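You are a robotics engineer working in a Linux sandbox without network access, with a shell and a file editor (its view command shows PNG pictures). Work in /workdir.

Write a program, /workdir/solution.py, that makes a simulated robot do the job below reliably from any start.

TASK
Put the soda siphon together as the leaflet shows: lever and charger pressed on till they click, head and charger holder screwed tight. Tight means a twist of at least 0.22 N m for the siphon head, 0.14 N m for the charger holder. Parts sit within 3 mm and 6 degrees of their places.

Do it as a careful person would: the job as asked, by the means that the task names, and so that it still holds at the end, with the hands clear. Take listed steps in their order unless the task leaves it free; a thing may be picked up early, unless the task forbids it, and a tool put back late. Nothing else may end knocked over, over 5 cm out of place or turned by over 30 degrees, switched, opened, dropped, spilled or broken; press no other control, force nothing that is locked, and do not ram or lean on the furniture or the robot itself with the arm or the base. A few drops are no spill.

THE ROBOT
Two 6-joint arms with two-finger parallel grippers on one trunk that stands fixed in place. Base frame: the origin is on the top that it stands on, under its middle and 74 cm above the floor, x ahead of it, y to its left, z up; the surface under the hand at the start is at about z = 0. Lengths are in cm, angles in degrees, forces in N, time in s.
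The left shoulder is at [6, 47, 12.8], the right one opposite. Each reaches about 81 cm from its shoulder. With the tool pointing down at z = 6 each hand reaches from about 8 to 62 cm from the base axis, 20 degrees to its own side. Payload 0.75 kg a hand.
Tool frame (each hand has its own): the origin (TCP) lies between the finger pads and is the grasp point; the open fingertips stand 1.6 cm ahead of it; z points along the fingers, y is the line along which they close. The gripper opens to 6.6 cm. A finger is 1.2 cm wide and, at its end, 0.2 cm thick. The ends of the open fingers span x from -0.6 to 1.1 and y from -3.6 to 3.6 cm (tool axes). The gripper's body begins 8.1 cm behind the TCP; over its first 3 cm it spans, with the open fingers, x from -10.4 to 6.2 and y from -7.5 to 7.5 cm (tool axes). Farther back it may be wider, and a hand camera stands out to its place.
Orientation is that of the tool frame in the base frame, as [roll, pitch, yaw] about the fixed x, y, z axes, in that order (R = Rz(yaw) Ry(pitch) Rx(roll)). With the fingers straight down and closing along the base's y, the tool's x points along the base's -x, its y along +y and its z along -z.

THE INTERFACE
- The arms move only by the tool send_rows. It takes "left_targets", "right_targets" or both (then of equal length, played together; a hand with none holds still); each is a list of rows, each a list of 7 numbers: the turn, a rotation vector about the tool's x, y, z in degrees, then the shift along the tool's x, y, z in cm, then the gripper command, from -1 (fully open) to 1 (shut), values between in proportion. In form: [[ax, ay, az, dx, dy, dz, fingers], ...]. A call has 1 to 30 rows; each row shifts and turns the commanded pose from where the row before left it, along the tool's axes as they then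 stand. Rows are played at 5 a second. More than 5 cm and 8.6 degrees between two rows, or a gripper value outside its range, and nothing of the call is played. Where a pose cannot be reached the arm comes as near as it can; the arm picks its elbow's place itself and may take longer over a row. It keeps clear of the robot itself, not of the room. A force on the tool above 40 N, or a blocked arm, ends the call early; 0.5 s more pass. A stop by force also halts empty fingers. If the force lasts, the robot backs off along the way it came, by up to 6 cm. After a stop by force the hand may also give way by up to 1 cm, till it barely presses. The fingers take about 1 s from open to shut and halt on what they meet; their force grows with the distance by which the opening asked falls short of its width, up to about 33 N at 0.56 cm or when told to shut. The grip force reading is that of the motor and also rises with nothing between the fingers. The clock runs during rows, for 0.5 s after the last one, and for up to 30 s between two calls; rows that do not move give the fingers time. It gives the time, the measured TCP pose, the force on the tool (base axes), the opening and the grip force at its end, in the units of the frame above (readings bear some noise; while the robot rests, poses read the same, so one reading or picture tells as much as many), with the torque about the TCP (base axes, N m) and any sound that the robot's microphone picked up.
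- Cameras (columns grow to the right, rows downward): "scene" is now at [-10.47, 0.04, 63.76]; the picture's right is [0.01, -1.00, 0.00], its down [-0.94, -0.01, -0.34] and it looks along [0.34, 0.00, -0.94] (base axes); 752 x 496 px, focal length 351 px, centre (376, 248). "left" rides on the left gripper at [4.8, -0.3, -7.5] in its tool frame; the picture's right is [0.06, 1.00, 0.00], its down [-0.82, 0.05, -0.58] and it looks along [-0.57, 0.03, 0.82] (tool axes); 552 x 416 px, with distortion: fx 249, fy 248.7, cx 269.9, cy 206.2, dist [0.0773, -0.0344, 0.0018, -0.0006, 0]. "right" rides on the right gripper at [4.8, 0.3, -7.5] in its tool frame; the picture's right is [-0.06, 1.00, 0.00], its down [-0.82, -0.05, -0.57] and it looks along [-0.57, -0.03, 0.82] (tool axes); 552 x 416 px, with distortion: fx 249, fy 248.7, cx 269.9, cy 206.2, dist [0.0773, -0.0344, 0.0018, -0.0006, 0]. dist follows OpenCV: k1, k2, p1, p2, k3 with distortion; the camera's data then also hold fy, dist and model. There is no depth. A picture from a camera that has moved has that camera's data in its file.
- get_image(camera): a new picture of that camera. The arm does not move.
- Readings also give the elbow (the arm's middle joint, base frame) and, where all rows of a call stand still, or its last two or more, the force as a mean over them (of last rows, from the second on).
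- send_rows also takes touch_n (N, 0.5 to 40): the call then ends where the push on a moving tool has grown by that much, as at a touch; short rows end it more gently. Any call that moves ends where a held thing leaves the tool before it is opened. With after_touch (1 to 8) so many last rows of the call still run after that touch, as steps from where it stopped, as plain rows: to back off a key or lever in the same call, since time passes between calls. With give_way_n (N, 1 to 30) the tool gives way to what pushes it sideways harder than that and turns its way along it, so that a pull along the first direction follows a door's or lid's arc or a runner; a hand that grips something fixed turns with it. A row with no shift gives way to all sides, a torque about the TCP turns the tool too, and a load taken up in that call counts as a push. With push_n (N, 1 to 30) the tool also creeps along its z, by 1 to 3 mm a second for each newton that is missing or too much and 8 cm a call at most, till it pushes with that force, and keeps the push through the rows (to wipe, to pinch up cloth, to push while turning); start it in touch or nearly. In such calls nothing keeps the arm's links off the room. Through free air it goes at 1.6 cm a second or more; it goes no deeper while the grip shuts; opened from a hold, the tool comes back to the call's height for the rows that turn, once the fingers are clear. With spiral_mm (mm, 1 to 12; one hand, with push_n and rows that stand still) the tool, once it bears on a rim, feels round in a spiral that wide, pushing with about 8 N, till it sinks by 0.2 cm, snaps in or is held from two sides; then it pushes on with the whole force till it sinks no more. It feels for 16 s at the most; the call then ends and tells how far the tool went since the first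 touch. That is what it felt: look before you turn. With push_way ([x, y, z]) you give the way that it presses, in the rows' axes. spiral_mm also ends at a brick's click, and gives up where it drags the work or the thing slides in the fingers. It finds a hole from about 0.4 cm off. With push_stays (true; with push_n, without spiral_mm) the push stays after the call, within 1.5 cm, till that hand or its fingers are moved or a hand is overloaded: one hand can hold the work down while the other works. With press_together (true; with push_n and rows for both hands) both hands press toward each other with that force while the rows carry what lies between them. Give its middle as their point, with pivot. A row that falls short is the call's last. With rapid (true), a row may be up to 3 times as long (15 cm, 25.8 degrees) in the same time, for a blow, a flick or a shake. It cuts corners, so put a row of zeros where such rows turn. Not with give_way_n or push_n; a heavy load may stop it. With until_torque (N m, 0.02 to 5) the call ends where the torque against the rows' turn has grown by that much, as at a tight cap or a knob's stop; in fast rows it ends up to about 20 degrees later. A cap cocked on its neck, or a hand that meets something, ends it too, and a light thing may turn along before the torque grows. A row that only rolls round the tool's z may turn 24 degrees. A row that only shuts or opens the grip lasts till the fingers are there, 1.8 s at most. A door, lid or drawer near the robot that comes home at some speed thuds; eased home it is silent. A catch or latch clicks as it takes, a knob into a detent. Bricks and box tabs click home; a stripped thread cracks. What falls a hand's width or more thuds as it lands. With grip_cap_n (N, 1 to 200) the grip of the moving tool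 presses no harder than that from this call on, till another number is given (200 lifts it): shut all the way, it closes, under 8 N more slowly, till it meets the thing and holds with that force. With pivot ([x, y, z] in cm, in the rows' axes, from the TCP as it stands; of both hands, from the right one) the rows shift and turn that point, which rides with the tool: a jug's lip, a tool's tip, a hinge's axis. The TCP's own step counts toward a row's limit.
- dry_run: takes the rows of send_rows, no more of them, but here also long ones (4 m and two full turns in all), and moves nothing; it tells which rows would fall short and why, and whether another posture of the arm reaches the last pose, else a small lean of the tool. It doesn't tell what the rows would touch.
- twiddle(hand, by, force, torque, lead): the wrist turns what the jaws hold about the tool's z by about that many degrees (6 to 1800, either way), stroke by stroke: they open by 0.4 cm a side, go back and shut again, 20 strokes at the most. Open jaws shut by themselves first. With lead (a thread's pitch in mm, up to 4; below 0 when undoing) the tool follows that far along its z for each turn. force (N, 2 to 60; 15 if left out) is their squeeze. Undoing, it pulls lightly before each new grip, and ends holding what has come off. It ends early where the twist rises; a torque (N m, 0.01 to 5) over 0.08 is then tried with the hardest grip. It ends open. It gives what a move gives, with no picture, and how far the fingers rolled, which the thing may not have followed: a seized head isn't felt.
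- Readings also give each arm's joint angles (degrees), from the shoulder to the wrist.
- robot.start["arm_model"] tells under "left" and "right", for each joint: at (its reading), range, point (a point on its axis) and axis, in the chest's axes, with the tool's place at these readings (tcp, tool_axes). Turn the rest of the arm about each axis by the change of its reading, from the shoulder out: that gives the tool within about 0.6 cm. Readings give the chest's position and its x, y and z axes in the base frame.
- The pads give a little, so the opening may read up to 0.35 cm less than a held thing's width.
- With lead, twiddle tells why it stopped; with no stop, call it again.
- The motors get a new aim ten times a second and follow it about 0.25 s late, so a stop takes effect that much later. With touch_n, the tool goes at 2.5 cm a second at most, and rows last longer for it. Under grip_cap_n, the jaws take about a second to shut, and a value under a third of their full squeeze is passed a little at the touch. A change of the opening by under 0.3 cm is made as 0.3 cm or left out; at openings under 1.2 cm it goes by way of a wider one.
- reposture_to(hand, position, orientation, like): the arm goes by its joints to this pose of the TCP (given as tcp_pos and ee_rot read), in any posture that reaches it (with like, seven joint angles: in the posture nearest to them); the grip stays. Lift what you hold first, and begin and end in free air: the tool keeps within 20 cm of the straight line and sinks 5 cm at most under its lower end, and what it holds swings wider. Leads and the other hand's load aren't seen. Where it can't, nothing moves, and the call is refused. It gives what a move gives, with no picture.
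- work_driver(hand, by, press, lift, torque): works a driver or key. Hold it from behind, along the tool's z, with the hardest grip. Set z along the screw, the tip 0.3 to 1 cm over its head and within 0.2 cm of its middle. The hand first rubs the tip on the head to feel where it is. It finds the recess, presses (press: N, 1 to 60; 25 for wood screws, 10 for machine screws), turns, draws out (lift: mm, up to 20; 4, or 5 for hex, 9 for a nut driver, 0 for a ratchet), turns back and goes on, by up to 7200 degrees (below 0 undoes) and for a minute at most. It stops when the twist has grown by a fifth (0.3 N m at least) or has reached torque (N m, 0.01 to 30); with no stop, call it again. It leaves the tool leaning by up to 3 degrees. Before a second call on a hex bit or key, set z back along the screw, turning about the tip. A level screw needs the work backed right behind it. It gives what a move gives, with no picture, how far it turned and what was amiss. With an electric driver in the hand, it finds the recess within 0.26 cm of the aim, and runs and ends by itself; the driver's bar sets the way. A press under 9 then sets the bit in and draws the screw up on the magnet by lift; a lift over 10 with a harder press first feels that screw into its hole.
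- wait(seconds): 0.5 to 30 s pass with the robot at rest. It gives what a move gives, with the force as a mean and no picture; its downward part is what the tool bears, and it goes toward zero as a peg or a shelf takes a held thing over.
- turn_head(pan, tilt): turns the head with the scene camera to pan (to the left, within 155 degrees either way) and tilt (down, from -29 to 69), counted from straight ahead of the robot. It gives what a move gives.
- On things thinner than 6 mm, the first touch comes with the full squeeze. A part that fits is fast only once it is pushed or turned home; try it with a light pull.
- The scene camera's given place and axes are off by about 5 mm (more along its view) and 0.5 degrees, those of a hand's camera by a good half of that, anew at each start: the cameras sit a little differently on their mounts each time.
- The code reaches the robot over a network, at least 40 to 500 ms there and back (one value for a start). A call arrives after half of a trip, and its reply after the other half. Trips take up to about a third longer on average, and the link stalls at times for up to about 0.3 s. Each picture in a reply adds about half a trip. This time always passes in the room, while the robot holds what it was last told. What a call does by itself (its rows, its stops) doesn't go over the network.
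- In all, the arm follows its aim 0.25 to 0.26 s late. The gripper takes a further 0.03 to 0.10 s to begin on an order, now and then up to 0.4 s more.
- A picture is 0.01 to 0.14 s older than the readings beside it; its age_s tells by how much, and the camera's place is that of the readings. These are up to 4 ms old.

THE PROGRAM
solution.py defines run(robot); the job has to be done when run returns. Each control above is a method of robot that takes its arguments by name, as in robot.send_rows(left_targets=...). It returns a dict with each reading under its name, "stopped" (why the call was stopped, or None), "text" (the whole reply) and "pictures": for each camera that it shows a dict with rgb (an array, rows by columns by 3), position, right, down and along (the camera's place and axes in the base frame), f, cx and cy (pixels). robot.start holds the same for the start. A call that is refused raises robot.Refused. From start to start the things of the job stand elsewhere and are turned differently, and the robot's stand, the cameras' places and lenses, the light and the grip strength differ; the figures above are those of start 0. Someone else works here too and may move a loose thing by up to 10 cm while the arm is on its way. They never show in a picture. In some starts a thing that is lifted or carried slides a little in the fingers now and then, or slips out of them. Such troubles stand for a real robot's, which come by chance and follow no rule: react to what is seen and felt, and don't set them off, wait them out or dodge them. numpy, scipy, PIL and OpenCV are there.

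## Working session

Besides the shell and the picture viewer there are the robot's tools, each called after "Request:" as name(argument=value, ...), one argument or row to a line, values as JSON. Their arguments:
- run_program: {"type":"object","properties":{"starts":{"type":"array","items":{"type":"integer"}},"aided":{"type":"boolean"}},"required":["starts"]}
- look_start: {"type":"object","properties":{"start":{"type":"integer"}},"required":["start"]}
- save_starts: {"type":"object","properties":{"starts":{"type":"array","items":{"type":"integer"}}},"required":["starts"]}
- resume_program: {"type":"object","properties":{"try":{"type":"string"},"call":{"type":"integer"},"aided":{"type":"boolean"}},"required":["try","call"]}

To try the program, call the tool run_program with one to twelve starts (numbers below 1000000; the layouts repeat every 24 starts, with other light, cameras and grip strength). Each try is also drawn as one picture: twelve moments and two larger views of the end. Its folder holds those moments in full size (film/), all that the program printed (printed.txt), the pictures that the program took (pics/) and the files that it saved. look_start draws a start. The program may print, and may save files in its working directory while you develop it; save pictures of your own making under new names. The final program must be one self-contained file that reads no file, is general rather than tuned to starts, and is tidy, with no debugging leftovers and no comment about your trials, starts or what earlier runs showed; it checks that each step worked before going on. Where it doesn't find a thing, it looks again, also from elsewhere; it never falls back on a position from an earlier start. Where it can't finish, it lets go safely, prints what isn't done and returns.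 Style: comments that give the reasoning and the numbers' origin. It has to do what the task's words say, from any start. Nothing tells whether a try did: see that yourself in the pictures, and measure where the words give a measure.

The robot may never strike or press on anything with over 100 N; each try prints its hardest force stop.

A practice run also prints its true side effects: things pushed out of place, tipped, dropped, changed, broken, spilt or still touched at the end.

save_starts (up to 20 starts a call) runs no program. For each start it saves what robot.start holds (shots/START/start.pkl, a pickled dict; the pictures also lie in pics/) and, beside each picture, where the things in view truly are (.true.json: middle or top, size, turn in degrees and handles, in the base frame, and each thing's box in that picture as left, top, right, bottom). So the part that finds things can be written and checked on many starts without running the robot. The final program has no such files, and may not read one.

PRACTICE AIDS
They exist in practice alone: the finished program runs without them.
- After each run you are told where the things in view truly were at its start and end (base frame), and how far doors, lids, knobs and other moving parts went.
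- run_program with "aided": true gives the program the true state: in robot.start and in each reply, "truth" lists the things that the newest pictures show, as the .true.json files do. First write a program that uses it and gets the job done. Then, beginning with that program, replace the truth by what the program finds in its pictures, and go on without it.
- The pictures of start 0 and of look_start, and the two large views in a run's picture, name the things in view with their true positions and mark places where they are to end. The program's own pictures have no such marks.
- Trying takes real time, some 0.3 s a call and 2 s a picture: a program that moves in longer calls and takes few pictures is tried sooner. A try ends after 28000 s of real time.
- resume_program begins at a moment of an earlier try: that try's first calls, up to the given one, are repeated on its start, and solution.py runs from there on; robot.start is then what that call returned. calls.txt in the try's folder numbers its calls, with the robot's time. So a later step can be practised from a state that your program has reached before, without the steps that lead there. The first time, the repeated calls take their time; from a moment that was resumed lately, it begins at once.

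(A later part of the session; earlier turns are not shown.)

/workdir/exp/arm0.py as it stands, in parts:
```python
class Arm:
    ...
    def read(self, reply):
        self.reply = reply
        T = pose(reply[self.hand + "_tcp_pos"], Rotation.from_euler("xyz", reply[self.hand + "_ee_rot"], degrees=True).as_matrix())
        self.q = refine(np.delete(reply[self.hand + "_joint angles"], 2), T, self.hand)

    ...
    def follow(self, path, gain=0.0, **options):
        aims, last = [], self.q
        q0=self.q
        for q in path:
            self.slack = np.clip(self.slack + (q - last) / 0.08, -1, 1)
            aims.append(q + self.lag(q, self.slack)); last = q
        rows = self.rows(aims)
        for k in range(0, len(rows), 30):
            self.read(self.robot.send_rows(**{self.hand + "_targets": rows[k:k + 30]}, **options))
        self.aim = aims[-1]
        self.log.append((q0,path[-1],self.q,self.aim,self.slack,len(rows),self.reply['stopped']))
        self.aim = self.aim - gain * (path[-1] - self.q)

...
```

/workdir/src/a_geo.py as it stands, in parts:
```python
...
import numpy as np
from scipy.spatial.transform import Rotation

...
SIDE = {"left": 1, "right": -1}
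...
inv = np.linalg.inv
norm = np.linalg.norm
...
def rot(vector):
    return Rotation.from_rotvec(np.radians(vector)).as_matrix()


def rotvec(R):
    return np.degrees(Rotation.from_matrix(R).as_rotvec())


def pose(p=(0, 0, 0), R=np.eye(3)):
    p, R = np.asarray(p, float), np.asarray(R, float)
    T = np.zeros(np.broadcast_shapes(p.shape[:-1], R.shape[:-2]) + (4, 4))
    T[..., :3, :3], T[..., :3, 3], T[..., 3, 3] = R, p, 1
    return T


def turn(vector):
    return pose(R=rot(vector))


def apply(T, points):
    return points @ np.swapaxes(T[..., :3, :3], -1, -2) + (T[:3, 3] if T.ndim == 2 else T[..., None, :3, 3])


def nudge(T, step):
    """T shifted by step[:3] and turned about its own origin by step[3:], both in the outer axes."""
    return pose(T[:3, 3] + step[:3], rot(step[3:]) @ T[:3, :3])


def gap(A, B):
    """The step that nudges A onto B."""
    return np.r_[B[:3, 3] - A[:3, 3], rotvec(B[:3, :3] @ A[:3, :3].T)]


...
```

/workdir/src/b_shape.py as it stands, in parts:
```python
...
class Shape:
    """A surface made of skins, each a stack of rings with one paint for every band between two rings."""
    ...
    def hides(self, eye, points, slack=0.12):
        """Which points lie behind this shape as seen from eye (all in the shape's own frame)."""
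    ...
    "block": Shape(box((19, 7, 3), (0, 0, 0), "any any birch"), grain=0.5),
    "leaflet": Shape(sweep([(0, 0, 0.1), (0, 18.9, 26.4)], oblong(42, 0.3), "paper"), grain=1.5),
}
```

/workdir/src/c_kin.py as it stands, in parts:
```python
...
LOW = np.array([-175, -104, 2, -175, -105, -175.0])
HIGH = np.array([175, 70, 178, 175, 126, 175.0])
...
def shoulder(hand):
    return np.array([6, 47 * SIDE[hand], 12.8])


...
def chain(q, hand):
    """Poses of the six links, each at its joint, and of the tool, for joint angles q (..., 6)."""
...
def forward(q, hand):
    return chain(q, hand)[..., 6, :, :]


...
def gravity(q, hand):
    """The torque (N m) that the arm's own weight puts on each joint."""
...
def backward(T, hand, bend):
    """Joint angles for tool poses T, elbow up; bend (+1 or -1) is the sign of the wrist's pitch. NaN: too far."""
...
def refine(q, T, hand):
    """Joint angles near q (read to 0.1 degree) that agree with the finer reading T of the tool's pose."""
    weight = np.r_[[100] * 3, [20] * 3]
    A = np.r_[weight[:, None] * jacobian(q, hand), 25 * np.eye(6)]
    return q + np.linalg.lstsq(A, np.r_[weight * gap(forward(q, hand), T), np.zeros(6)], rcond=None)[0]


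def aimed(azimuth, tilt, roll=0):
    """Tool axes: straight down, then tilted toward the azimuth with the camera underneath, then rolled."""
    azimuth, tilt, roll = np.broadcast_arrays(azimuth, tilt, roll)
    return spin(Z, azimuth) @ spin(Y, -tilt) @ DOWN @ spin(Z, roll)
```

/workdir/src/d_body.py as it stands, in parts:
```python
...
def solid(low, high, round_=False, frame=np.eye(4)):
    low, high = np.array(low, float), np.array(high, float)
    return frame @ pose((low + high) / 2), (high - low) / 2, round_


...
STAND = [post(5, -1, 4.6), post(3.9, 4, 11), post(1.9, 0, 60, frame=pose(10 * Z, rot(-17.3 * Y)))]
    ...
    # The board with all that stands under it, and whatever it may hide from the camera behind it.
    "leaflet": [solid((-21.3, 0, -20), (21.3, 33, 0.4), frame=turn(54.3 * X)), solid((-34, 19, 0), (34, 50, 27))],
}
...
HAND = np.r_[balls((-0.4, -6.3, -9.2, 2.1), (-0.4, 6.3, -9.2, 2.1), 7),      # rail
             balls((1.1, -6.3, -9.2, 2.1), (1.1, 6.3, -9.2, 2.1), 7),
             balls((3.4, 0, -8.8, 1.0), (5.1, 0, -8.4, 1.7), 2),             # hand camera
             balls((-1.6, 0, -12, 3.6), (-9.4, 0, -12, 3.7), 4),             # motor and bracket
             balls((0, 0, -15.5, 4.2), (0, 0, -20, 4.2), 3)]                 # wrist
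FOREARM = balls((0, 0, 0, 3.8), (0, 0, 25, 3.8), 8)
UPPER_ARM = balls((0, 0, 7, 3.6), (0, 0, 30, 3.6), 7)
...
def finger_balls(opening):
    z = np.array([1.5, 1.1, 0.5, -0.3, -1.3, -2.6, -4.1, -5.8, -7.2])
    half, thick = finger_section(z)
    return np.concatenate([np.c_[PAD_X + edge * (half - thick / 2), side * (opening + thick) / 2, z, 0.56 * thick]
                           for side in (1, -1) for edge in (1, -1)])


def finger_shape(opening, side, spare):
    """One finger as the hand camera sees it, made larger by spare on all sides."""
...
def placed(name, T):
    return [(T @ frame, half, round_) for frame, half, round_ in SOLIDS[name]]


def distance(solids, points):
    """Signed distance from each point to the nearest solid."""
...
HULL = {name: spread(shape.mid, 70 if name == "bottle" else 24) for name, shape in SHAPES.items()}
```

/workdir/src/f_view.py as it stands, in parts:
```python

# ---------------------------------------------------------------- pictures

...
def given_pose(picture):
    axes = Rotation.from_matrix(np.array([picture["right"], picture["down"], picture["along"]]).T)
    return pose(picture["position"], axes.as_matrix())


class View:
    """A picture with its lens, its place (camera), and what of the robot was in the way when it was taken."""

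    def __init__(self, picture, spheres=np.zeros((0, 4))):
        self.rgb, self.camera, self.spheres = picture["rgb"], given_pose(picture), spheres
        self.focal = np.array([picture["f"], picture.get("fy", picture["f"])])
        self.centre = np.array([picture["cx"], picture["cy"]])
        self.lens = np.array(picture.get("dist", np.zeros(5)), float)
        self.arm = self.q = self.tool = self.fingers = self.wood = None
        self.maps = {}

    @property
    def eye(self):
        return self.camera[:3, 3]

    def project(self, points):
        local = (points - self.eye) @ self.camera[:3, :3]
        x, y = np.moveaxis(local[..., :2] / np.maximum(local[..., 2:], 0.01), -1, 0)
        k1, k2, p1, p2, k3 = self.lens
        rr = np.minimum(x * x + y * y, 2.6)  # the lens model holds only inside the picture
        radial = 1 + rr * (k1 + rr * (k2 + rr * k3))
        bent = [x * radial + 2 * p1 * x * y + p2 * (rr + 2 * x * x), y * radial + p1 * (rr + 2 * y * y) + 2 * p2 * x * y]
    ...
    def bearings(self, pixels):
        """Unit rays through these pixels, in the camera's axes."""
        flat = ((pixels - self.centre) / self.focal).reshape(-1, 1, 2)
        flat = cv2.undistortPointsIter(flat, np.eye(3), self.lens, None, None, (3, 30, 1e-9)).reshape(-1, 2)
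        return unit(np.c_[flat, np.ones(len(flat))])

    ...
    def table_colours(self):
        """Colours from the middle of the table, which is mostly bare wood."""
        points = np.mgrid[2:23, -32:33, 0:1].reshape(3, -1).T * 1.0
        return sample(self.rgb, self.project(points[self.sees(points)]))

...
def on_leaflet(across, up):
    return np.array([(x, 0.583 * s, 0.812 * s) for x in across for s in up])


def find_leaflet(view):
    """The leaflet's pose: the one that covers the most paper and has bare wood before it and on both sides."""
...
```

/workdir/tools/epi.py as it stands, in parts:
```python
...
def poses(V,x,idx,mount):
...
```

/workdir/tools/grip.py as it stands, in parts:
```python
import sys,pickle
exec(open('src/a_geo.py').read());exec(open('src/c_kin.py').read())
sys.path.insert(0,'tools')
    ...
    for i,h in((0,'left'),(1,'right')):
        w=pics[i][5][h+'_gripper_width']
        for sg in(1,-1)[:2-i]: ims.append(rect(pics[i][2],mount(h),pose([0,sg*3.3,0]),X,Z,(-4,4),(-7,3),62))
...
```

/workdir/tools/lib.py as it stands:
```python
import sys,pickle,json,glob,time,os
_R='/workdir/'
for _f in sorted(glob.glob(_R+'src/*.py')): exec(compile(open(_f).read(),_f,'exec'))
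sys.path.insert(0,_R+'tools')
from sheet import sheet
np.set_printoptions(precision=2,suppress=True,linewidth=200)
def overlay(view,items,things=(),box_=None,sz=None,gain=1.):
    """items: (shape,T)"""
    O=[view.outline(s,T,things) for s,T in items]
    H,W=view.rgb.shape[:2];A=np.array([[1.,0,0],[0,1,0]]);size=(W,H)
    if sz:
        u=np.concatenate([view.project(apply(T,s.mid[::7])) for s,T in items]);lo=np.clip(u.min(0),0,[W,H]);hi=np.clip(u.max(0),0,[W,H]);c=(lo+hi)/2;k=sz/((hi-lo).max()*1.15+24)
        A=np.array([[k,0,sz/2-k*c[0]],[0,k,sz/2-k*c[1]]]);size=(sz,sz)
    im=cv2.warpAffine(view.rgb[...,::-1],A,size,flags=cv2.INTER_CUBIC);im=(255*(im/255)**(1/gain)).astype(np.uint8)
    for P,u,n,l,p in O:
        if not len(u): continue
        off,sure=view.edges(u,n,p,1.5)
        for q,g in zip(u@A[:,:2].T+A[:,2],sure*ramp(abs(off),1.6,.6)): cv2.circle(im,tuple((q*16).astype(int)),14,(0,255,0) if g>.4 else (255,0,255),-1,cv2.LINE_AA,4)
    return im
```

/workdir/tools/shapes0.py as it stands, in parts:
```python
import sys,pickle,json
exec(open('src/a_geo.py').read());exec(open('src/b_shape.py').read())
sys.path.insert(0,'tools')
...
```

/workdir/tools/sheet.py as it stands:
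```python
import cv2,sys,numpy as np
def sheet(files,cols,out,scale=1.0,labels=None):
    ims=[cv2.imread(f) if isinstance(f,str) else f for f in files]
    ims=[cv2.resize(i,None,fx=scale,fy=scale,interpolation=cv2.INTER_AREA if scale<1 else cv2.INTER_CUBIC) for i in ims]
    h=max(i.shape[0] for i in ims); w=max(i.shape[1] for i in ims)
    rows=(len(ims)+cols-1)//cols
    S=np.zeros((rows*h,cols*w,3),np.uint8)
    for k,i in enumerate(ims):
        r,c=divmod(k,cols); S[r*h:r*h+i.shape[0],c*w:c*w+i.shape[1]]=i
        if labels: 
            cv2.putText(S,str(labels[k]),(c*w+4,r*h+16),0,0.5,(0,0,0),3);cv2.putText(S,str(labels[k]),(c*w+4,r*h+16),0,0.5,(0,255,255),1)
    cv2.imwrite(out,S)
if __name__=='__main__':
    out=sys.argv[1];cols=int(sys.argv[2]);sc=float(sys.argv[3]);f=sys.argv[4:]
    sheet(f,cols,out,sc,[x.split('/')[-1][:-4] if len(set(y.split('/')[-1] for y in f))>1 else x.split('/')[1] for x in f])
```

```bash
cd /workdir; python3 - <<'E'
s=open('src/f_view.py').read().replace('0.583 * s, 0.812 * s','0.5 * s, 0.866 * s');open('src/f_view.py','w').write(s)
s=open('src/b_shape.py').read().replace('(0, 18.9, 26.4)','(0, 15, 26.2)');open('src/b_shape.py','w').write(s)
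s=open('src/d_body.py').read().replace('solid((-21.3, 0, -20), (21.3, 33, 0.4), frame=turn(54.3 * X)), solid((-34, 19, 0), (34, 50, 27))','solid((-21.3, 0, -20), (21.3, 30.7, 0.4), frame=turn(60 * X)), solid((-34, 18, 0), (34, 50, 27))');open('src/d_body.py','w').write(s)
s=open('src/a_geo.py').read().replace('from scipy.spatial.transform','from scipy.sparse.csgraph import dijkstra\nfrom scipy.spatial.transform');open('src/a_geo.py','w').write(s)
E
cat > src/e_arm.py <<'E'


# ---------------------------------------------------------------- arms

OPEN = 6.6
PACE = np.array([0.2, 0.2, 0.15, 0.13, 0.13, 0.13])   # about how many rows a degree of each joint takes

# What makes an arm's true pose differ from its reading, with the usual value and the spread of each: zero of the six
# joints, turn and shift of the camera on its mount, give of the joints under the arm's weight, shift of the shoulder.
ZERO, MOUNT, GIVE, FOOT = slice(0, 6), slice(6, 12), slice(12, 18), slice(18, 21)
USUAL = np.zeros(21)
SPREAD = np.r_[2, 0.8, 0.8, 4, 2, 4, [0.3] * 6, 0.01, 0.15, 0.2, 0.8, 0.8, 0.01, [0.3] * 3]


class Setback(Exception):
    """A step did not go as planned, and may be tried again."""


def eased(count):
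    t = np.arange(1, count + 1) / count
    return t - 0.6 * np.sin(2 * np.pi * t) / (2 * np.pi)


def between(a, b, t):
    """Joint angles on the way from a to b. Where the wrist stretches, its two rolls share an axis and the arm
    could not tell them apart, so they stand still there."""
    fine = np.linspace(0, 1, 60)
    free = np.cumsum(abs(a[4] + fine * (b[4] - a[4])) > 12) + 1e-6 * fine
    roll = np.interp(t, fine, (free - free[0]) / (free[-1] - free[0]))
    return a + np.stack([t, t, t, roll, t, roll], -1) * (b - a)


def in_range(q):
    """Clear of the joints' limits, of the stretched elbow and of the stretched wrist."""
    inside = (q > LOW + (5, 5, 26, 8, 4, 6)) & (q < HIGH - (5, 4, 8, 8, 6, 6))
    return inside.all(-1) & (abs(q[..., 4]) > 18)


class Arm:
    """Joint angles are always as read; poses are always true, as far as the calibration knows."""

    def __init__(self, robot, hand):
        self.robot, self.hand, self.other = robot, hand, None
        self.errors = USUAL.copy()
        self.opening, self.load = OPEN, None     # load: name of the held part, and its pose in the tool's frame
        self.read(robot.start)
        self.mount = inv(forward(self.q, hand)) @ given_pose(robot.start["pictures"][hand])
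        self.slack = np.zeros(6)                 # where each joint stands in its friction's dead band, -1 to 1
        self.aim = self.q + self.lag(self.q, self.slack)
        self.random = np.random.default_rng(0)

    # ---- where it is

    def read(self, reply):
        axes = Rotation.from_euler("xyz", reply[self.hand + "_ee_rot"], degrees=True).as_matrix()
        self.q = refine(np.delete(reply[self.hand + "_joint angles"], 2),
                        pose(reply[self.hand + "_tcp_pos"], axes), self.hand)
        self.reply, self.width = reply, reply[self.hand + "_gripper_width"]

    def links(self, q, errors=None):
        errors = self.errors if errors is None else errors
        q = q + errors[ZERO]
        return pose(errors[FOOT]) @ chain(q + errors[GIVE] * gravity(q, self.hand), self.hand)

    def camera(self, q, errors=None):
        errors = self.errors if errors is None else errors
        return self.links(q, errors)[..., 6, :, :] @ nudge(self.mount, errors[MOUNT])

    @property
    def tool(self):
        return self.links(self.q)[6]

    def joints(self, T, bend=None):
        bend = np.sign(self.q[4]) if bend is None else bend
        q = backward(pose(-self.errors[FOOT]) @ T, self.hand, bend)
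        return q - self.errors[GIVE] * gravity(q, self.hand) - self.errors[ZERO]

    def spheres(self, q=None):
        """The arm without its fingers, as balls in the base frame."""
        links = self.links(self.q if q is None else q)
        return np.concatenate([np.c_[apply(links[k], b[:, :3]), b[:, 3]]
                               for k, b in ((6, HAND), (2, FOREARM), (1, UPPER_ARM))])

    def clearance(self, q, things, opening=None, load=(), near=(), floor=0.0):
        """Room around the arm at joint angles q (n, 6). The load, which is the held part unless given, is meant to
        come close to the things named in near; it and the fingers may do so with the table if that is named."""
        links = self.links(q)
        fingers = finger_balls(max(self.width, self.opening) if opening is None else opening)
        rigid = np.r_[fingers, HAND]
        centres = np.concatenate([apply(links[:, k], b[:, :3]) for k, b in ((6, rigid), (2, FOREARM), (1, UPPER_ARM))], 1)
        radii = np.r_[rigid[:, 3], FOREARM[:, 3], UPPER_ARM[:, 3]]
        a, b, c = len(fingers), len(rigid), len(rigid) + len(FOREARM)
        low = 2.0 * ("table" in near)
        others = self.other.spheres()
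        others = np.r_[others, np.c_[apply(self.other.tool, finger_balls(self.other.width)[:, :3]),
                                     finger_balls(self.other.width)[:, 3]][finger_balls(0)[:, 3] > 0.3]]

        def apart(p, r, p2, r2):
            square = (p ** 2).sum(-1)[..., None] + (p2 ** 2).sum(-1)[..., None, :] - 2 * p @ np.swapaxes(p2, -1, -2)
            return (np.sqrt(np.maximum(square, 0)) - r2).min(-1) - r

        room = np.minimum(distance([s for thing in things.items() for s in placed(*thing)], centres),
                          centres[..., 2] - floor + low * (np.arange(len(radii)) < a)) - radii
        room = [room, distance(STAND, centres[:, :c]) - radii[:c],
                apart(centres, radii, others[:, :3], others[:, 3]),
                apart(centres[:, :b], radii[:b], centres[:, c:], radii[c:]) + 0.5,
                apart(centres[:, a:b - 3], radii[a:b - 3], centres[:, b:c], radii[b:c]) + 2.5]
        load = self.load if load == () else load
        if load:
            points = apply(links[:, 6] @ load[1], HULL[load[0]])
            solids = STAND + [s for thing in things.items() if thing[0] not in near for s in placed(*thing)]
            room += [distance(solids, points) - 0.1, points[..., 2] - floor + low,
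                     apart(points, 0, others[:, :3], others[:, 3]), apart(points, 0, centres[:, c:], radii[c:])]
        return np.concatenate(room, 1).min(1)

    # ---- how it moves

    def lag(self, q, slack):
        """How far each joint's command must lie beyond q: its sag under the arm's weight, and its dead band,
        both measured by moving the joints to and fro."""
        load = gravity(q, self.hand)
        sag = (0, -0.33, 0, 0, -0.05, 0) - load * (0, 0.165, 0.1, 0.3, 0.3, 0)
        return sag + slack * ((0.14, 0.6, 0.47, 0.15, 0.2, 0.2) + abs(load) * (0, 0.09, 0, 0, 0, 0))

    def rows(self, aims, longest=(8.5, 4.9)):
        out = []
        for a, b in zip([self.aim] + list(aims), aims):
            for count in range(1, 30):
                T = forward(np.linspace(a, b, count + 1), self.hand)
                steps = inv(T[:-1]) @ T[1:]
                rows = np.c_[rotvec(steps[:, :3, :3]), steps[:, :3, 3], [1 - 2 * self.opening / OPEN] * count]
                if norm(rows[:, :3], axis=1).max() < longest[0] and norm(rows[:, 3:6], axis=1).max() < longest[1]:
                    break
            out += rows.tolist()
        return out

    def play(self, aims, **options):
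        """Send the arm through these commands. If it is stopped, where its command then lies can only be guessed."""
        rows = self.rows(aims)
        self.aim = aims[-1]
        for k in range(0, len(rows), 30):
            reply = self.robot.send_rows(**{self.hand + "_targets": rows[k:k + 30]}, **options)
            self.read(reply)
            self.other.read(reply)
            if reply["stopped"]:
                self.aim = self.q + self.lag(self.q, self.slack)
                break
        return reply

    def follow(self, path, hold=2, learn=0.6, **options):
        """Move through these joint angles, a row each, with the commands led by the joints' lag. The arm does not
        tell its command, so in free air a share (learn) of what it misses by is taken as an error in self.aim."""
        aims, last = [], self.q
        for q in path:
            self.slack, last = np.clip(self.slack + (q - last) / 0.08, -1, 1), q
            aims.append(q + self.lag(q, self.slack))
        reply = self.play(aims + aims[-1:] * hold, **options)
        if not reply["stopped"]:
            miss = last - self.q
            self.aim = self.aim - miss * np.where(abs(miss) > 1, 1, learn) * (learn > 0)
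        elif not options:
            raise Setback(f"the {self.hand} arm was stopped: {reply['stopped']}")
        return reply

    def line(self, a, b, count):
        """Joint angles along the straight line between two poses."""
        step, t = gap(a, b), eased(count)[:, None]
        return self.joints(pose(a[:3, 3] + t * step[:3], rot(t * step[3:]) @ a[:3, :3]))

    def slide(self, T, pace=1.2, **options):
        """Straight to the pose T, by about pace (cm) a row."""
        step = gap(self.tool, T)
        path = self.line(self.tool, T, int(max(norm(step[:3]) / pace, norm(step[3:]) / 5)) + 1)
        if not ((path > LOW) & (path < HIGH)).all() or abs(path[0] - self.q).max() > 25:
            raise Setback(f"the {self.hand} arm cannot reach along that line")
        return self.follow(path, **options)

    def settle(self, T, point=(0, 0, 0), within=0.05, tries=5):
        """Bring this point of the tool to where it is at pose T: to within (cm) sideways, thrice that in height."""
        for _ in range(tries):
            miss = apply(T, np.array(point, float)) - apply(self.tool, np.array(point, float))
            if norm(miss * (1, 1, 1 / 3)) < within and norm(gap(self.tool, T)[3:]) < 0.8:
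                break
            self.slide(T, hold=3)

    def route(self, goal, things, margin=2.0, **options):
        """Corners of a free way to the goal: the shortest through random postures, its legs checked as needed."""
        ends = np.array([self.q, goal])
        least = self.clearance(ends, things, **options)

        def free(a, b):
            q = between(a, b, np.linspace(0, 1, int(2.5 * norm((b - a) * PACE)) + 3))
            # Near its two ends the way may be as tight as the ends themselves.
            allowed = (least - 0.15 + 0.5 * np.maximum(norm((q[:, None] - ends) * PACE, axis=2) - 0.5, 0)).min(1)
            return (self.clearance(q, things, **options) > np.minimum(allowed, margin)).all()

        if free(*ends):
            return ends
        for wide in (0.5, 1.0, 1.6):
            nodes = ends[0] + self.random.random((300, 1)) * (ends[1] - ends[0])
            nodes += self.random.normal(size=(300, 6)) * (20, 18, 22, 25, 25, 50) * wide * self.random.random((300, 1))
            nodes = nodes[in_range(nodes)]
            nodes = np.r_[ends, nodes[self.clearance(nodes, things, **options) > margin + 0.5][:120]]
            cost, good = norm((nodes[:, None] - nodes) * PACE, axis=2) + 2, set()
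            for _ in range(250):
                before = dijkstra(cost, indices=1, return_predecessors=True)[1]
                if before[0] < 0:
                    break
                way = [0]
                while way[-1] != 1:
                    way.append(before[way[-1]])
                for i, j in zip(way, way[1:]):
                    if (i, j) not in good and not free(nodes[i], nodes[j]):
                        cost[i, j] = cost[j, i] = 0
                        break
                    good.add((i, j))
                else:
                    return nodes[way]
        raise Setback(f"the {self.hand} arm finds no free way")

    def travel(self, goal, things, **options):
        corners, path = self.route(goal, things, **options), []
        for a, b in zip(corners, corners[1:]):
            T = forward(between(a, b, np.linspace(0, 1, 21)), self.hand)
            steps = inv(T[:-1]) @ T[1:]
            count = 20 * max(norm(steps[:, :3, 3], axis=1).max() / 2.8, norm(rotvec(steps[:, :3, :3]), axis=1).max() / 5.3)
            path += [*between(a, b, eased(int(count) + 2)), b]
        self.follow(path, learn=1.0)

    def grip(self, opening, rows=4, **options):
        """Work the fingers. The commands go to the middle of the dead bands, so that the arm does not creep."""
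        self.opening, self.slack = opening, np.zeros(6)
        return self.play([self.q + self.lag(self.q, self.slack)] * rows, **options)
E
cat > src/g_calib.py <<'E'


# ---------------------------------------------------------------- calibration

def features(view):
    """Corner-like spots of the picture, away from the fingers: their rays and their (root) SIFT descriptions."""
    grey = cv2.cvtColor(view.rgb, cv2.COLOR_RGB2GRAY)
    spots, looks = cv2.SIFT_create(2000, contrastThreshold=0.012, enable_precise_upscale=True).detectAndCompute(grey, None)
    rays = view.bearings(np.array([spot.pt for spot in spots]))
    local = inv(view.tool) @ view.camera
    keep = ~view.fingers.hides(local[:3, 3], apply(local, 40 * rays))
    return rays[keep], np.sqrt(looks / (looks.sum(1, keepdims=True) + 1e-6))[keep]


def calibrate(arms, views):
    """Find both arms' errors from the pictures alone: the two rays to one spot in two pictures must meet."""
    found, pairs = [features(view) for view in views], []
    for i, (rays, looks) in enumerate(found):
        for j, (rays2, looks2) in enumerate(found[:i]):
            if norm(views[i].eye - views[j].eye) > 4:
                alike = looks @ looks2.T
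                k, best = np.arange(len(alike)), alike.argmax(1)
                mutual, first = alike.argmax(0)[best] == k, alike[k, best]
                alike[k, best] = 0
                good = mutual & (1 - first < 0.6 * (1 - alike.max(1)))
                pairs.append((np.full(good.sum(), i), np.full(good.sum(), j), rays[good], rays2[best[good]]))
    i, j, a, b = map(np.concatenate, zip(*pairs))
    q = np.array([view.q for view in views])

    def misses(x):
        cameras = np.zeros((len(views), 4, 4))
        for arm, errors in zip(arms, x.reshape(2, -1)):
            own = np.array([view.arm is arm for view in views])
            cameras[own] = arm.camera(q[own], errors)
        u, w = np.einsum("nij,nj->ni", cameras[i, :3, :3], a), np.einsum("nij,nj->ni", cameras[j, :3, :3], b)
        base = cameras[i, :3, 3] - cameras[j, :3, 3]
        across = np.cross(base, u)
        return views[0].focal[0] * (across * w).sum(1) / np.hypot(norm(across, axis=1), norm(np.cross(base, w), axis=1))

    usual, stiffness = np.tile(USUAL, 2), np.tile(SPREAD, 2) ** -2.0
    x = usual.copy()
    for pixels in (30, 20, 10, 5, 3, 2, 1, 0.7, 0.5, 0.5, 0.5, 0.5):  # false matches drop out as this shrinks
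        miss = misses(x)
        J = np.array([(misses(x + 1e-4 * d) - miss) / 1e-4 for d in np.eye(len(x))]).T
        weight = 0.3 / (pixels * (1 + (miss / pixels / 1.5) ** 2)) ** 2
        x -= np.linalg.solve(J.T @ (J * weight[:, None]) + np.diag(stiffness), J.T @ (weight * miss) + stiffness * (x - usual))
    for arm, errors in zip(arms, x.reshape(2, -1)):
        arm.errors = errors
    for view in views:
        view.locate()
    good = abs(misses(x)) < 1
    return np.bincount(np.r_[i[good], j[good]], minlength=len(views))
E
python3 - <<'E'
s=open('/workdir/src/f_view.py').read()
s=s.replace('''    def __init__(self, picture, spheres=np.zeros((0, 4))):
        self.rgb, self.camera, self.spheres = picture["rgb"], given_pose(picture), spheres
''','''    def __init__(self, picture, arms=(), arm=None):
        self.rgb, self.camera, self.arm = picture["rgb"], given_pose(picture), arm
''').replace('''        self.arm = self.q = self.tool = self.fingers = self.wood = None
        self.maps = {}
''','''        self.tool = self.fingers = self.wood = None
        self.maps = {}
        if arm:
            # The camera's given place is a fresh reading of the arm.
            self.q = arm.q = refine(arm.q, self.camera @ inv(arm.mount), arm.hand)
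            self.fingers = Shape(*(finger_shape(arm.width, side, 0.12) for side in (1, -1)), grain=9)
            self.locate()
        self.spheres = np.concatenate([np.zeros((0, 4))] + [a.spheres()[len(HAND) * (a is arm):] for a in arms]
                                      + [a.finger_spheres() for a in arms if a is not arm])

    def locate(self):
        self.tool, self.camera = self.arm.links(self.q)[6], self.arm.camera(self.q)
''')
open('/workdir/src/f_view.py','w').write(s)
s=open('/workdir/src/e_arm.py').read()
s=s.replace('''        others = self.other.spheres()
        others = np.r_[others, np.c_[apply(self.other.tool, finger_balls(self.other.width)[:, :3]),
                                     finger_balls(self.other.width)[:, 3]][finger_balls(0)[:, 3] > 0.3]]
''','''        others = np.r_[self.other.spheres(), self.other.finger_spheres()]
''').replace('''    def clearance(self''','''    def finger_spheres(self):
        local = finger_balls(self.width)
        return np.c_[apply(self.tool, local[:, :3]), local[:, 3]][local[:, 3] > 0.3]

    def clearance(self''')
open('/workdir/src/e_arm.py','w').write(s)
E
cat > src/h_cell.py <<'E'


# ---------------------------------------------------------------- the workplace

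# Where the left hand looks from at the start (the right one mirrors it): x, y, z, azimuth, tilt, roll. The poses turn
# every joint, for the calibration, and their pictures cover the table on that side.
SURVEY = ((24, 34, 25, -30, 0, -100), (25, 27, 23, -30, 0, 0), (17, 22, 23, 5, 30, 0), (19, 8, 23, -70, 0, -30),
          (14, 13, 27, -45, 50, 15), (17, 12, 24, -110, 20, 45), (8, 22, 22, -100, 25, -10), (-4, 19, 23, -115, 10, -20),
          (3, 24, 25, -140, 15, 50), (13, 21, 25, -90, 0, 140))
TALLEST = 16.5   # of the loose parts: the dip tube in its block


class Cell:
    """The two arms, the cameras, and what is known of the things on the table."""

    def __init__(self, robot):
        self.robot = robot
        self.arms = left, right = Arm(robot, "left"), Arm(robot, "right")
        left.other, right.other = right, left
        self.things, self.wood = {}, {}

    def look(self, arm=None):
        """A new view from this arm's camera, or from the head's."""
        camera = arm.hand if arm else "scene"
        view = View(self.robot.get_image(camera=camera)["pictures"][camera], self.arms, arm)
        view.wood = self.wood.get(camera)
        return view

    def park(self, arm, **options):
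        side = SIDE[arm.hand]
        arm.travel(arm.joints(pose((27, 44 * side, 29), aimed(-20 * side, 0)), 1), self.things, **options)

    def survey(self):
        self.robot.turn_head(pan=0, tilt=69)
        scene = self.look()
        scene.wood = self.wood["scene"] = np.median(scene.table_colours(), 0)
        self.things["leaflet"], share = find_leaflet(scene)
        views = []
        self.park(self.arms[1], floor=TALLEST)
        for arm in self.arms:
            side, own = SIDE[arm.hand], []
            for x, y, z, azimuth, tilt, roll in SURVEY:
                q = arm.joints(pose((x, side * y, z), aimed(side * azimuth, tilt, side * roll)), 1)
                if in_range(q) and arm.clearance(q[None], self.things, floor=TALLEST)[0] > 2:
                    arm.travel(q, self.things, floor=TALLEST)
                    own.append(self.look(arm))
            self.park(arm, floor=TALLEST)
            self.wood[arm.hand] = np.median(np.concatenate([view.table_colours() for view in own]), 0)
            for view in own:
                view.wood = self.wood[arm.hand]
            views += own
        self.matches = calibrate(self.arms, views)
        self.views = views + [self.look()]
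E
cat > tools/mock.py <<'E'
"""kinematic stand-in for the robot: checks rows, plays them ideally"""
from lib import *
class Mock:
    class Refused(Exception): pass
    def __init__(s,start,verbose=False):
        s.start=start;s.t=0;s.n=0;s.q={h:np.delete(start[h+'_joint angles'],2) for h in SIDE};s.w={h:6.6 for h in SIDE}
        s.cmd={h:forward(s.q[h]+Arm.lag(type('A',(),{'hand':h}),s.q[h],0),h) for h in SIDE};s.qc=dict(s.q);s.trace=[];s.pics=0
    def reply(s):
        r={'stopped':None,'text':'','time':s.t}
        for h in SIDE:
            T=forward(s.q[h],h);r.update({h+'_tcp_pos':list(T[:3,3]),h+'_ee_rot':list(Rotation.from_matrix(T[:3,:3]).as_euler('xyz',degrees=True)),h+'_joint angles':list(np.insert(s.q[h],2,0)),h+'_gripper_width':s.w[h],h+'_torque':[0,0,0],h+'_force':[0,0,0],h+'_grasp_force':0})
        return r
    def send_rows(s,**k):
        s.n+=1
        for h in SIDE:
            rows=k.get(h+'_targets')
            if not rows: continue
            assert len(rows)<=30
            for r in rows:
                assert norm(r[:3])<=8.6 and norm(r[3:6])<=5 and abs(r[6])<=1,r
                s.cmd[h]=s.cmd[h]@pose(r[3:6],rot(r[:3]));c=[backward(s.cmd[h],h,b) for b in(1,-1)];q=min(c,key=lambda q:abs(q-s.qc[h]).max())
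                if abs(q[4])>3: assert abs(q-s.qc[h]).max()<30,(h,q,s.qc[h]);s.qc[h]=q
                lag=lambda sl:Arm.lag(type('A',(),{'hand':h}),s.qc[h],sl);s.q[h]=np.clip(s.q[h],s.qc[h]-lag(1),s.qc[h]-lag(-1));s.w[h]=(1-r[6])*3.3;s.trace.append((h,s.q[h]))
            s.t+=len(rows)*.2+1
        return s.reply()
    def dry_run(s,**k): return {'text':'every row is in reach'}
    def turn_head(s,**k): return s.reply()
    def wait(s,**k): return s.reply()
    def get_image(s,camera):
        s.pics+=1;p=dict(s.start['pictures'][camera])
        if camera!='scene':
            T=forward(s.q[camera],camera)@inv(forward(np.delete(s.start[camera+'_joint angles'],2),camera))@given_pose(p);p.update(position=T[:3,3],right=T[:3,0],down=T[:3,1],along=T[:3,2])
        return {'pictures':{camera:p}}
E
cat > /tmp/t.py <<'E'
import sys;sys.path.insert(0,'/workdir/tools')
import lib
from mock import *
lib.calibrate=lambda a,v:[print(x.q.round()) for x in v[:10]] if s==0 else len(v)
for s in (0,1,4,9,15,18,19):
    m=Mock(pickle.load(open(f'shots/{s}/start.pkl','rb')));c=Cell(m);t=time.time();c.survey();print(s,len(c.views),m.t,m.n,round(time.time()-t,1))
E
python3 /tmp/t.py
```

```text
Traceback (most recent call last):
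  File "/tmp/t.py", line 6, in <module>
    m=Mock(pickle.load(open(f'shots/{s}/start.pkl','rb')));c=Cell(m);t=time.time();c.survey();print(s,len(c.views),m.t,m.n,round(time.time()-t,1))
                                                                                   ~~~~~~~~^^
  File "/workdir/src/h_cell.py", line 39, in survey
    self.park(self.arms[1], floor=TALLEST)
    ~~~~~~~~~^^^^^^^^^^^^^^^^^^^^^^^^^^^^^
  File "/workdir/src/h_cell.py", line 31, in park
    arm.travel(arm.joints(pose((27, 44 * side, 29), aimed(-20 * side, 0)), 1), self.things, **options)
    ~~~~~~~~~~^^^^^^^^^^^^^^^^^^^^^^^^^^^^^^^^^^^^^^^^^^^^^^^^^^^^^^^^^^^^^^^^^^^^^^^^^^^^^^^^^^^^^^^^
  File "/workdir/src/e_arm.py", line 224, in travel
    corners, path = self.route(goal, things, **options), []
                    ~~~~~~~~~~^^^^^^^^^^^^^^^^^^^^^^^^^
  File "/workdir/src/e_arm.py", line 221, in route
    raise Setback(f"the {self.hand} arm finds no free way")
lib.Setback: the right arm finds no free way
```

```bash
cd /workdir; ls; wc -l src/*.py tools/*.py; cat src/a_geo.py src/b_shape.py
```

```text
exp
pics
runs
shots
solution.py
src
start0
tools
view
   62 src/a_geo.py
  119 src/b_shape.py
   93 src/c_kin.py
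  116 src/d_body.py
  235 src/e_arm.py
  191 src/f_view.py
   52 src/g_calib.py
   53 src/h_cell.py
   97 tools/ba.py
   19 tools/cal5.py
   72 tools/epi.py
   44 tools/gauge.py
   43 tools/geo.py
   39 tools/grip.py
   16 tools/idp.py
   19 tools/idq.py
   44 tools/kinfit.py
   23 tools/lag.py
   17 tools/lag2.py
   19 tools/lib.py
   33 tools/mock.py
   16 tools/plot.py
   44 tools/shapes0.py
   57 tools/shapes1.py
   15 tools/sheet.py
   15 tools/t_leaf.py
    7 tools/tab.py
 1560 total
import cv2
import numpy as np
from scipy.sparse.csgraph import dijkstra
from scipy.spatial.transform import Rotation

# ---------------------------------------------------------------- geometry
# Lengths are in cm and angles in degrees; a pose is a 4 x 4 matrix.

X, Y, Z = np.eye(3)
SIDE = {"left": 1, "right": -1}
OTHER = {"left": "right", "right": "left"}
inv = np.linalg.inv
norm = np.linalg.norm


def unit(v):
    return v / (norm(v, axis=-1, keepdims=True) + 1e-12)


def rot(vector):
    return Rotation.from_rotvec(np.radians(vector)).as_matrix()


def rotvec(R):
    return np.degrees(Rotation.from_matrix(R).as_rotvec())


def pose(p=(0, 0, 0), R=np.eye(3)):
    p, R = np.asarray(p, float), np.asarray(R, float)
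    T = np.zeros(np.broadcast_shapes(p.shape[:-1], R.shape[:-2]) + (4, 4))
    T[..., :3, :3], T[..., :3, 3], T[..., 3, 3] = R, p, 1
    return T


def turn(vector):
    return pose(R=rot(vector))


def apply(T, points):
    return points @ np.swapaxes(T[..., :3, :3], -1, -2) + (T[:3, 3] if T.ndim == 2 else T[..., None, :3, 3])


def nudge(T, step):
    """T shifted by step[:3] and turned about its own origin by step[3:], both in the outer axes."""
    return pose(T[:3, 3] + step[:3], rot(step[3:]) @ T[:3, :3])


def gap(A, B):
    """The step that nudges A onto B."""
    return np.r_[B[:3, 3] - A[:3, 3], rotvec(B[:3, :3] @ A[:3, :3].T)]


def wrap(angle):
    return (angle + 180) % 360 - 180


def heading(v):
    return np.degrees(np.arctan2(v[..., 1], v[..., 0]))


def angle_between(a, b):
    return np.degrees(np.arccos(np.clip((unit(a) * unit(b)).sum(-1), -1, 1)))


# ---------------------------------------------------------------- shapes

class Shape:
    """A surface made of skins, each a stack of rings with one paint for every band between two rings."""

    def __init__(self, *skins, grain=0.25):
        quads, paints, edges = [], [], []
        for rings, paint in skins:
            after = np.roll(rings, -1, axis=1)
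            bands, sides = len(rings) - 1, rings.shape[1]
            face = len(paints) + np.arange(bands * sides).reshape(bands, sides)
            quads += list(np.stack([rings[:-1], after[:-1], after[1:], rings[1:]], 2).reshape(-1, 4, 3))
            paints += list(np.repeat(paint.split() * (bands if " " not in paint else 1), sides))
            edges += zip(rings[1:-1].reshape(-1, 3), after[1:-1].reshape(-1, 3), face[1:].ravel(), face[:-1].ravel())
            edges += zip(rings[:-1].reshape(-1, 3), rings[1:].reshape(-1, 3),
                         np.roll(face, 1, axis=1).ravel(), face.ravel())
        self.quads, self.paint = np.array(quads), np.array(paints)
        self.normals = unit(np.cross(self.quads[:, 2] - self.quads[:, 0], self.quads[:, 3] - self.quads[:, 1]))
        # Every edge is cut into short pieces; each knows the faces to its left and to its right.
        a, b, left, right = map(np.array, zip(*edges))
        count = np.maximum(1, np.round(norm(b - a, axis=1) / grain)).astype(int)
        which = np.repeat(np.arange(len(a)), count)
        along = np.concatenate([(np.arange(n) + 0.5) / n for n in count])[:, None]
        self.mid = a[which] + along * (b - a)[which]
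        self.run = ((b - a) / count[:, None])[which]
        self.left, self.right = left[which], right[which]
        corners = self.quads.reshape(-1, 3)
        self.centre = (corners.min(0) + corners.max(0)) / 2
        self.radius = norm(corners - self.centre, axis=1).max()

    def facing(self, eye):
        return ((eye - self.quads[:, 0]) * self.normals).sum(1) > 0

    def hides(self, eye, points, slack=0.12):
        """Which points lie behind this shape as seen from eye (all in the shape's own frame)."""
        front = self.facing(eye)
        quads, rays = self.quads[front] - eye, points - eye
        inside = np.ones((len(rays), len(quads)), bool)
        for k in range(4):
            inside &= rays @ np.cross(quads[:, k], quads[:, (k + 1) % 4]).T <= 1e-9
        i, j = np.nonzero(inside)
        normals = self.normals[front][j]
        share = (quads[j, 0] * normals).sum(1) / np.minimum((rays[i] * normals).sum(1), -1e-9)
        hidden = np.zeros(len(rays), bool)
        hidden[i[(share > 0) & ((1 - share) * norm(rays[i], axis=1) > slack)]] = True
        return hidden

    def outline(self, eye):
        """The visible edge pieces: place, run, outward direction, paint inside and paint outside ("" if unknown)."""
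        front = self.facing(eye)
        a, b = front[self.left], front[self.right]
        pick = np.nonzero((a != b) | (a & b & (self.paint[self.left] != self.paint[self.right])))[0]
        mid, a, b = self.mid[pick], a[pick], b[pick]
        run = self.run[pick] * np.where(a, 1, -1)[:, None]
        out = unit(np.cross(run, eye - mid))
        inner = self.paint[np.where(a, self.left[pick], self.right[pick])]
        outer = np.where(a & b, self.paint[self.right[pick]], "")
        seen = ~self.hides(eye, mid + 0.02 * out * (outer == "")[:, None])
        return mid[seen], run[seen], out[seen], inner[seen], outer[seen]


def lathe(profile, paint, at=(0, 0, 0), sides=32):
    """A skin of revolution; the profile (radius, height) runs from the bottom outward, up, and inward."""
    r, z = np.array(profile, float).T[:, :, None]
    a = np.arange(sides) * 2 * np.pi / sides
    r = r * (1 + 0.33 * (np.pi / sides) ** 2)  # the polygon's mean radius is the circle's
    return np.stack([r * np.cos(a), r * np.sin(a), z + 0 * a], -1) + at, paint


def sweep(path, section, paint):
    """A skin with closed ends along a path in the y-z plane; section holds (along x, across) for its corners."""
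    path = np.array(path, float)
    ways = unit(np.diff(path, axis=0))
    across = np.cross(unit(np.r_[ways[:1], ways[:-1] + ways[1:], ways[-1:]]), X)
    section = np.array(section, float)
    rings = path[:, None] + section[:, :1] * X + section[:, 1:] * across[:, None]
    return np.r_[rings[:1] * 0 + path[0], rings, rings[:1] * 0 + path[-1]], paint


def oblong(a, b):
    return np.array([(1, -1), (1, 1), (-1, 1), (-1, -1)]) * (a / 2, b / 2)


def box(size, foot, paint):
    return sweep([foot, np.add(foot, size[2] * Z)], oblong(*size[:2]), paint)


def hoop(radius, sides=12):
    a = np.arange(sides) * 2 * np.pi / sides
    return radius * np.c_[np.cos(a), np.sin(a)]


# The parts as measured in close pictures, each upright as it is in the finished siphon, origin under its axis.
# Faces painted "any" mirror their surroundings or lie in shade; their edges are not looked for.
SOCKET = 3.42
SHAPES = {
    "bottle": Shape(lathe([(0, 0), (3.1, 0), (3.1, 0.9), (3, 0.9), (3, 11), (2.93, 11.95), (2.49, 13), (1.41, 13.55),
                           (1.41, 15.4), (1.13, 15.4), (1.13, 12), (0, 12)],
                          "any any any teal teal teal teal any white any any"), grain=0.5),
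    "neck tube": Shape(lathe([(0.74, 0), (1.02, 0), (1.02, 4.6), (1.4, 4.6), (1.4, 4.8), (0.74, 4.8), (0.74, 0)],
                             "pale pale pale white white any")),
    "dip tube": Shape(lathe([(0, 0), (0.39, 0), (0.39, 13), (0.65, 13.75), (1.39, 13.75), (1.39, 13.95), (0.48, 13.95),
                             (0.48, 15.3), (0, 15.3)], "pale pale grey grey grey grey grey grey"), grain=0.4),
    "gasket": Shape(lathe([(0.56, 0), (1.34, 0), (1.34, 0.8), (0.56, 0.8), (0.56, 0)], "red")),
    "head": Shape(lathe([(0, 0), (2.05, 0), (2.05, 2.4), (1.82, 4.3), (1, 4.5), (0, 4.6)], "any any any white white"),
                  lathe([(0, 2.6), (1.15, 2.6), (1.15, 3.6), (0.94, 3.6), (0.94, 4.67), (0.54, 4.67), (0.54, 3.6),
                         (0, 3.6)], "any any any gold gold any any", SOCKET * X, 24),
                  box((1, 1.5, 1), (2.2, 0, 2.6), "any"), box((0.78, 0.78, 1.1), (0, 0, 4.4), "any"),
                  sweep([(0, -1.7, 3.46), (0, -4.15, 3.39), (0, -5.47, 1.33)], hoop(0.53), "black")),
    "lever": Shape(box((1.57, 1.57, 1.04), (0, 0, 0), "black"), box((1.55, 2.02, 0.6), (0, 0.25, 1.04), "black"),
                   sweep([(0, 1.1, 1.47), (0, 5.22, 0.28)], oblong(1.38, 0.44), "black")),
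    "charger": Shape(lathe([(0, 0), (0.42, 0), (0.42, 1.05), (0.88, 2.06), (0.88, 6.05), (0.64, 6.35), (0, 6.5)],
                           "gold", sides=24)),
    "holder": Shape(lathe([(0, 6), (1, 6), (1, 0), (1.34, 0), (1.34, 6.5), (1.1, 6.92), (0, 7)], "black", sides=24)),
    "block": Shape(box((19, 7, 3), (0, 0, 0), "any any birch"), grain=0.5),
    "leaflet": Shape(sweep([(0, 0, 0.1), (0, 15, 26.2)], oblong(42, 0.3), "paper"), grain=1.5),
}
```

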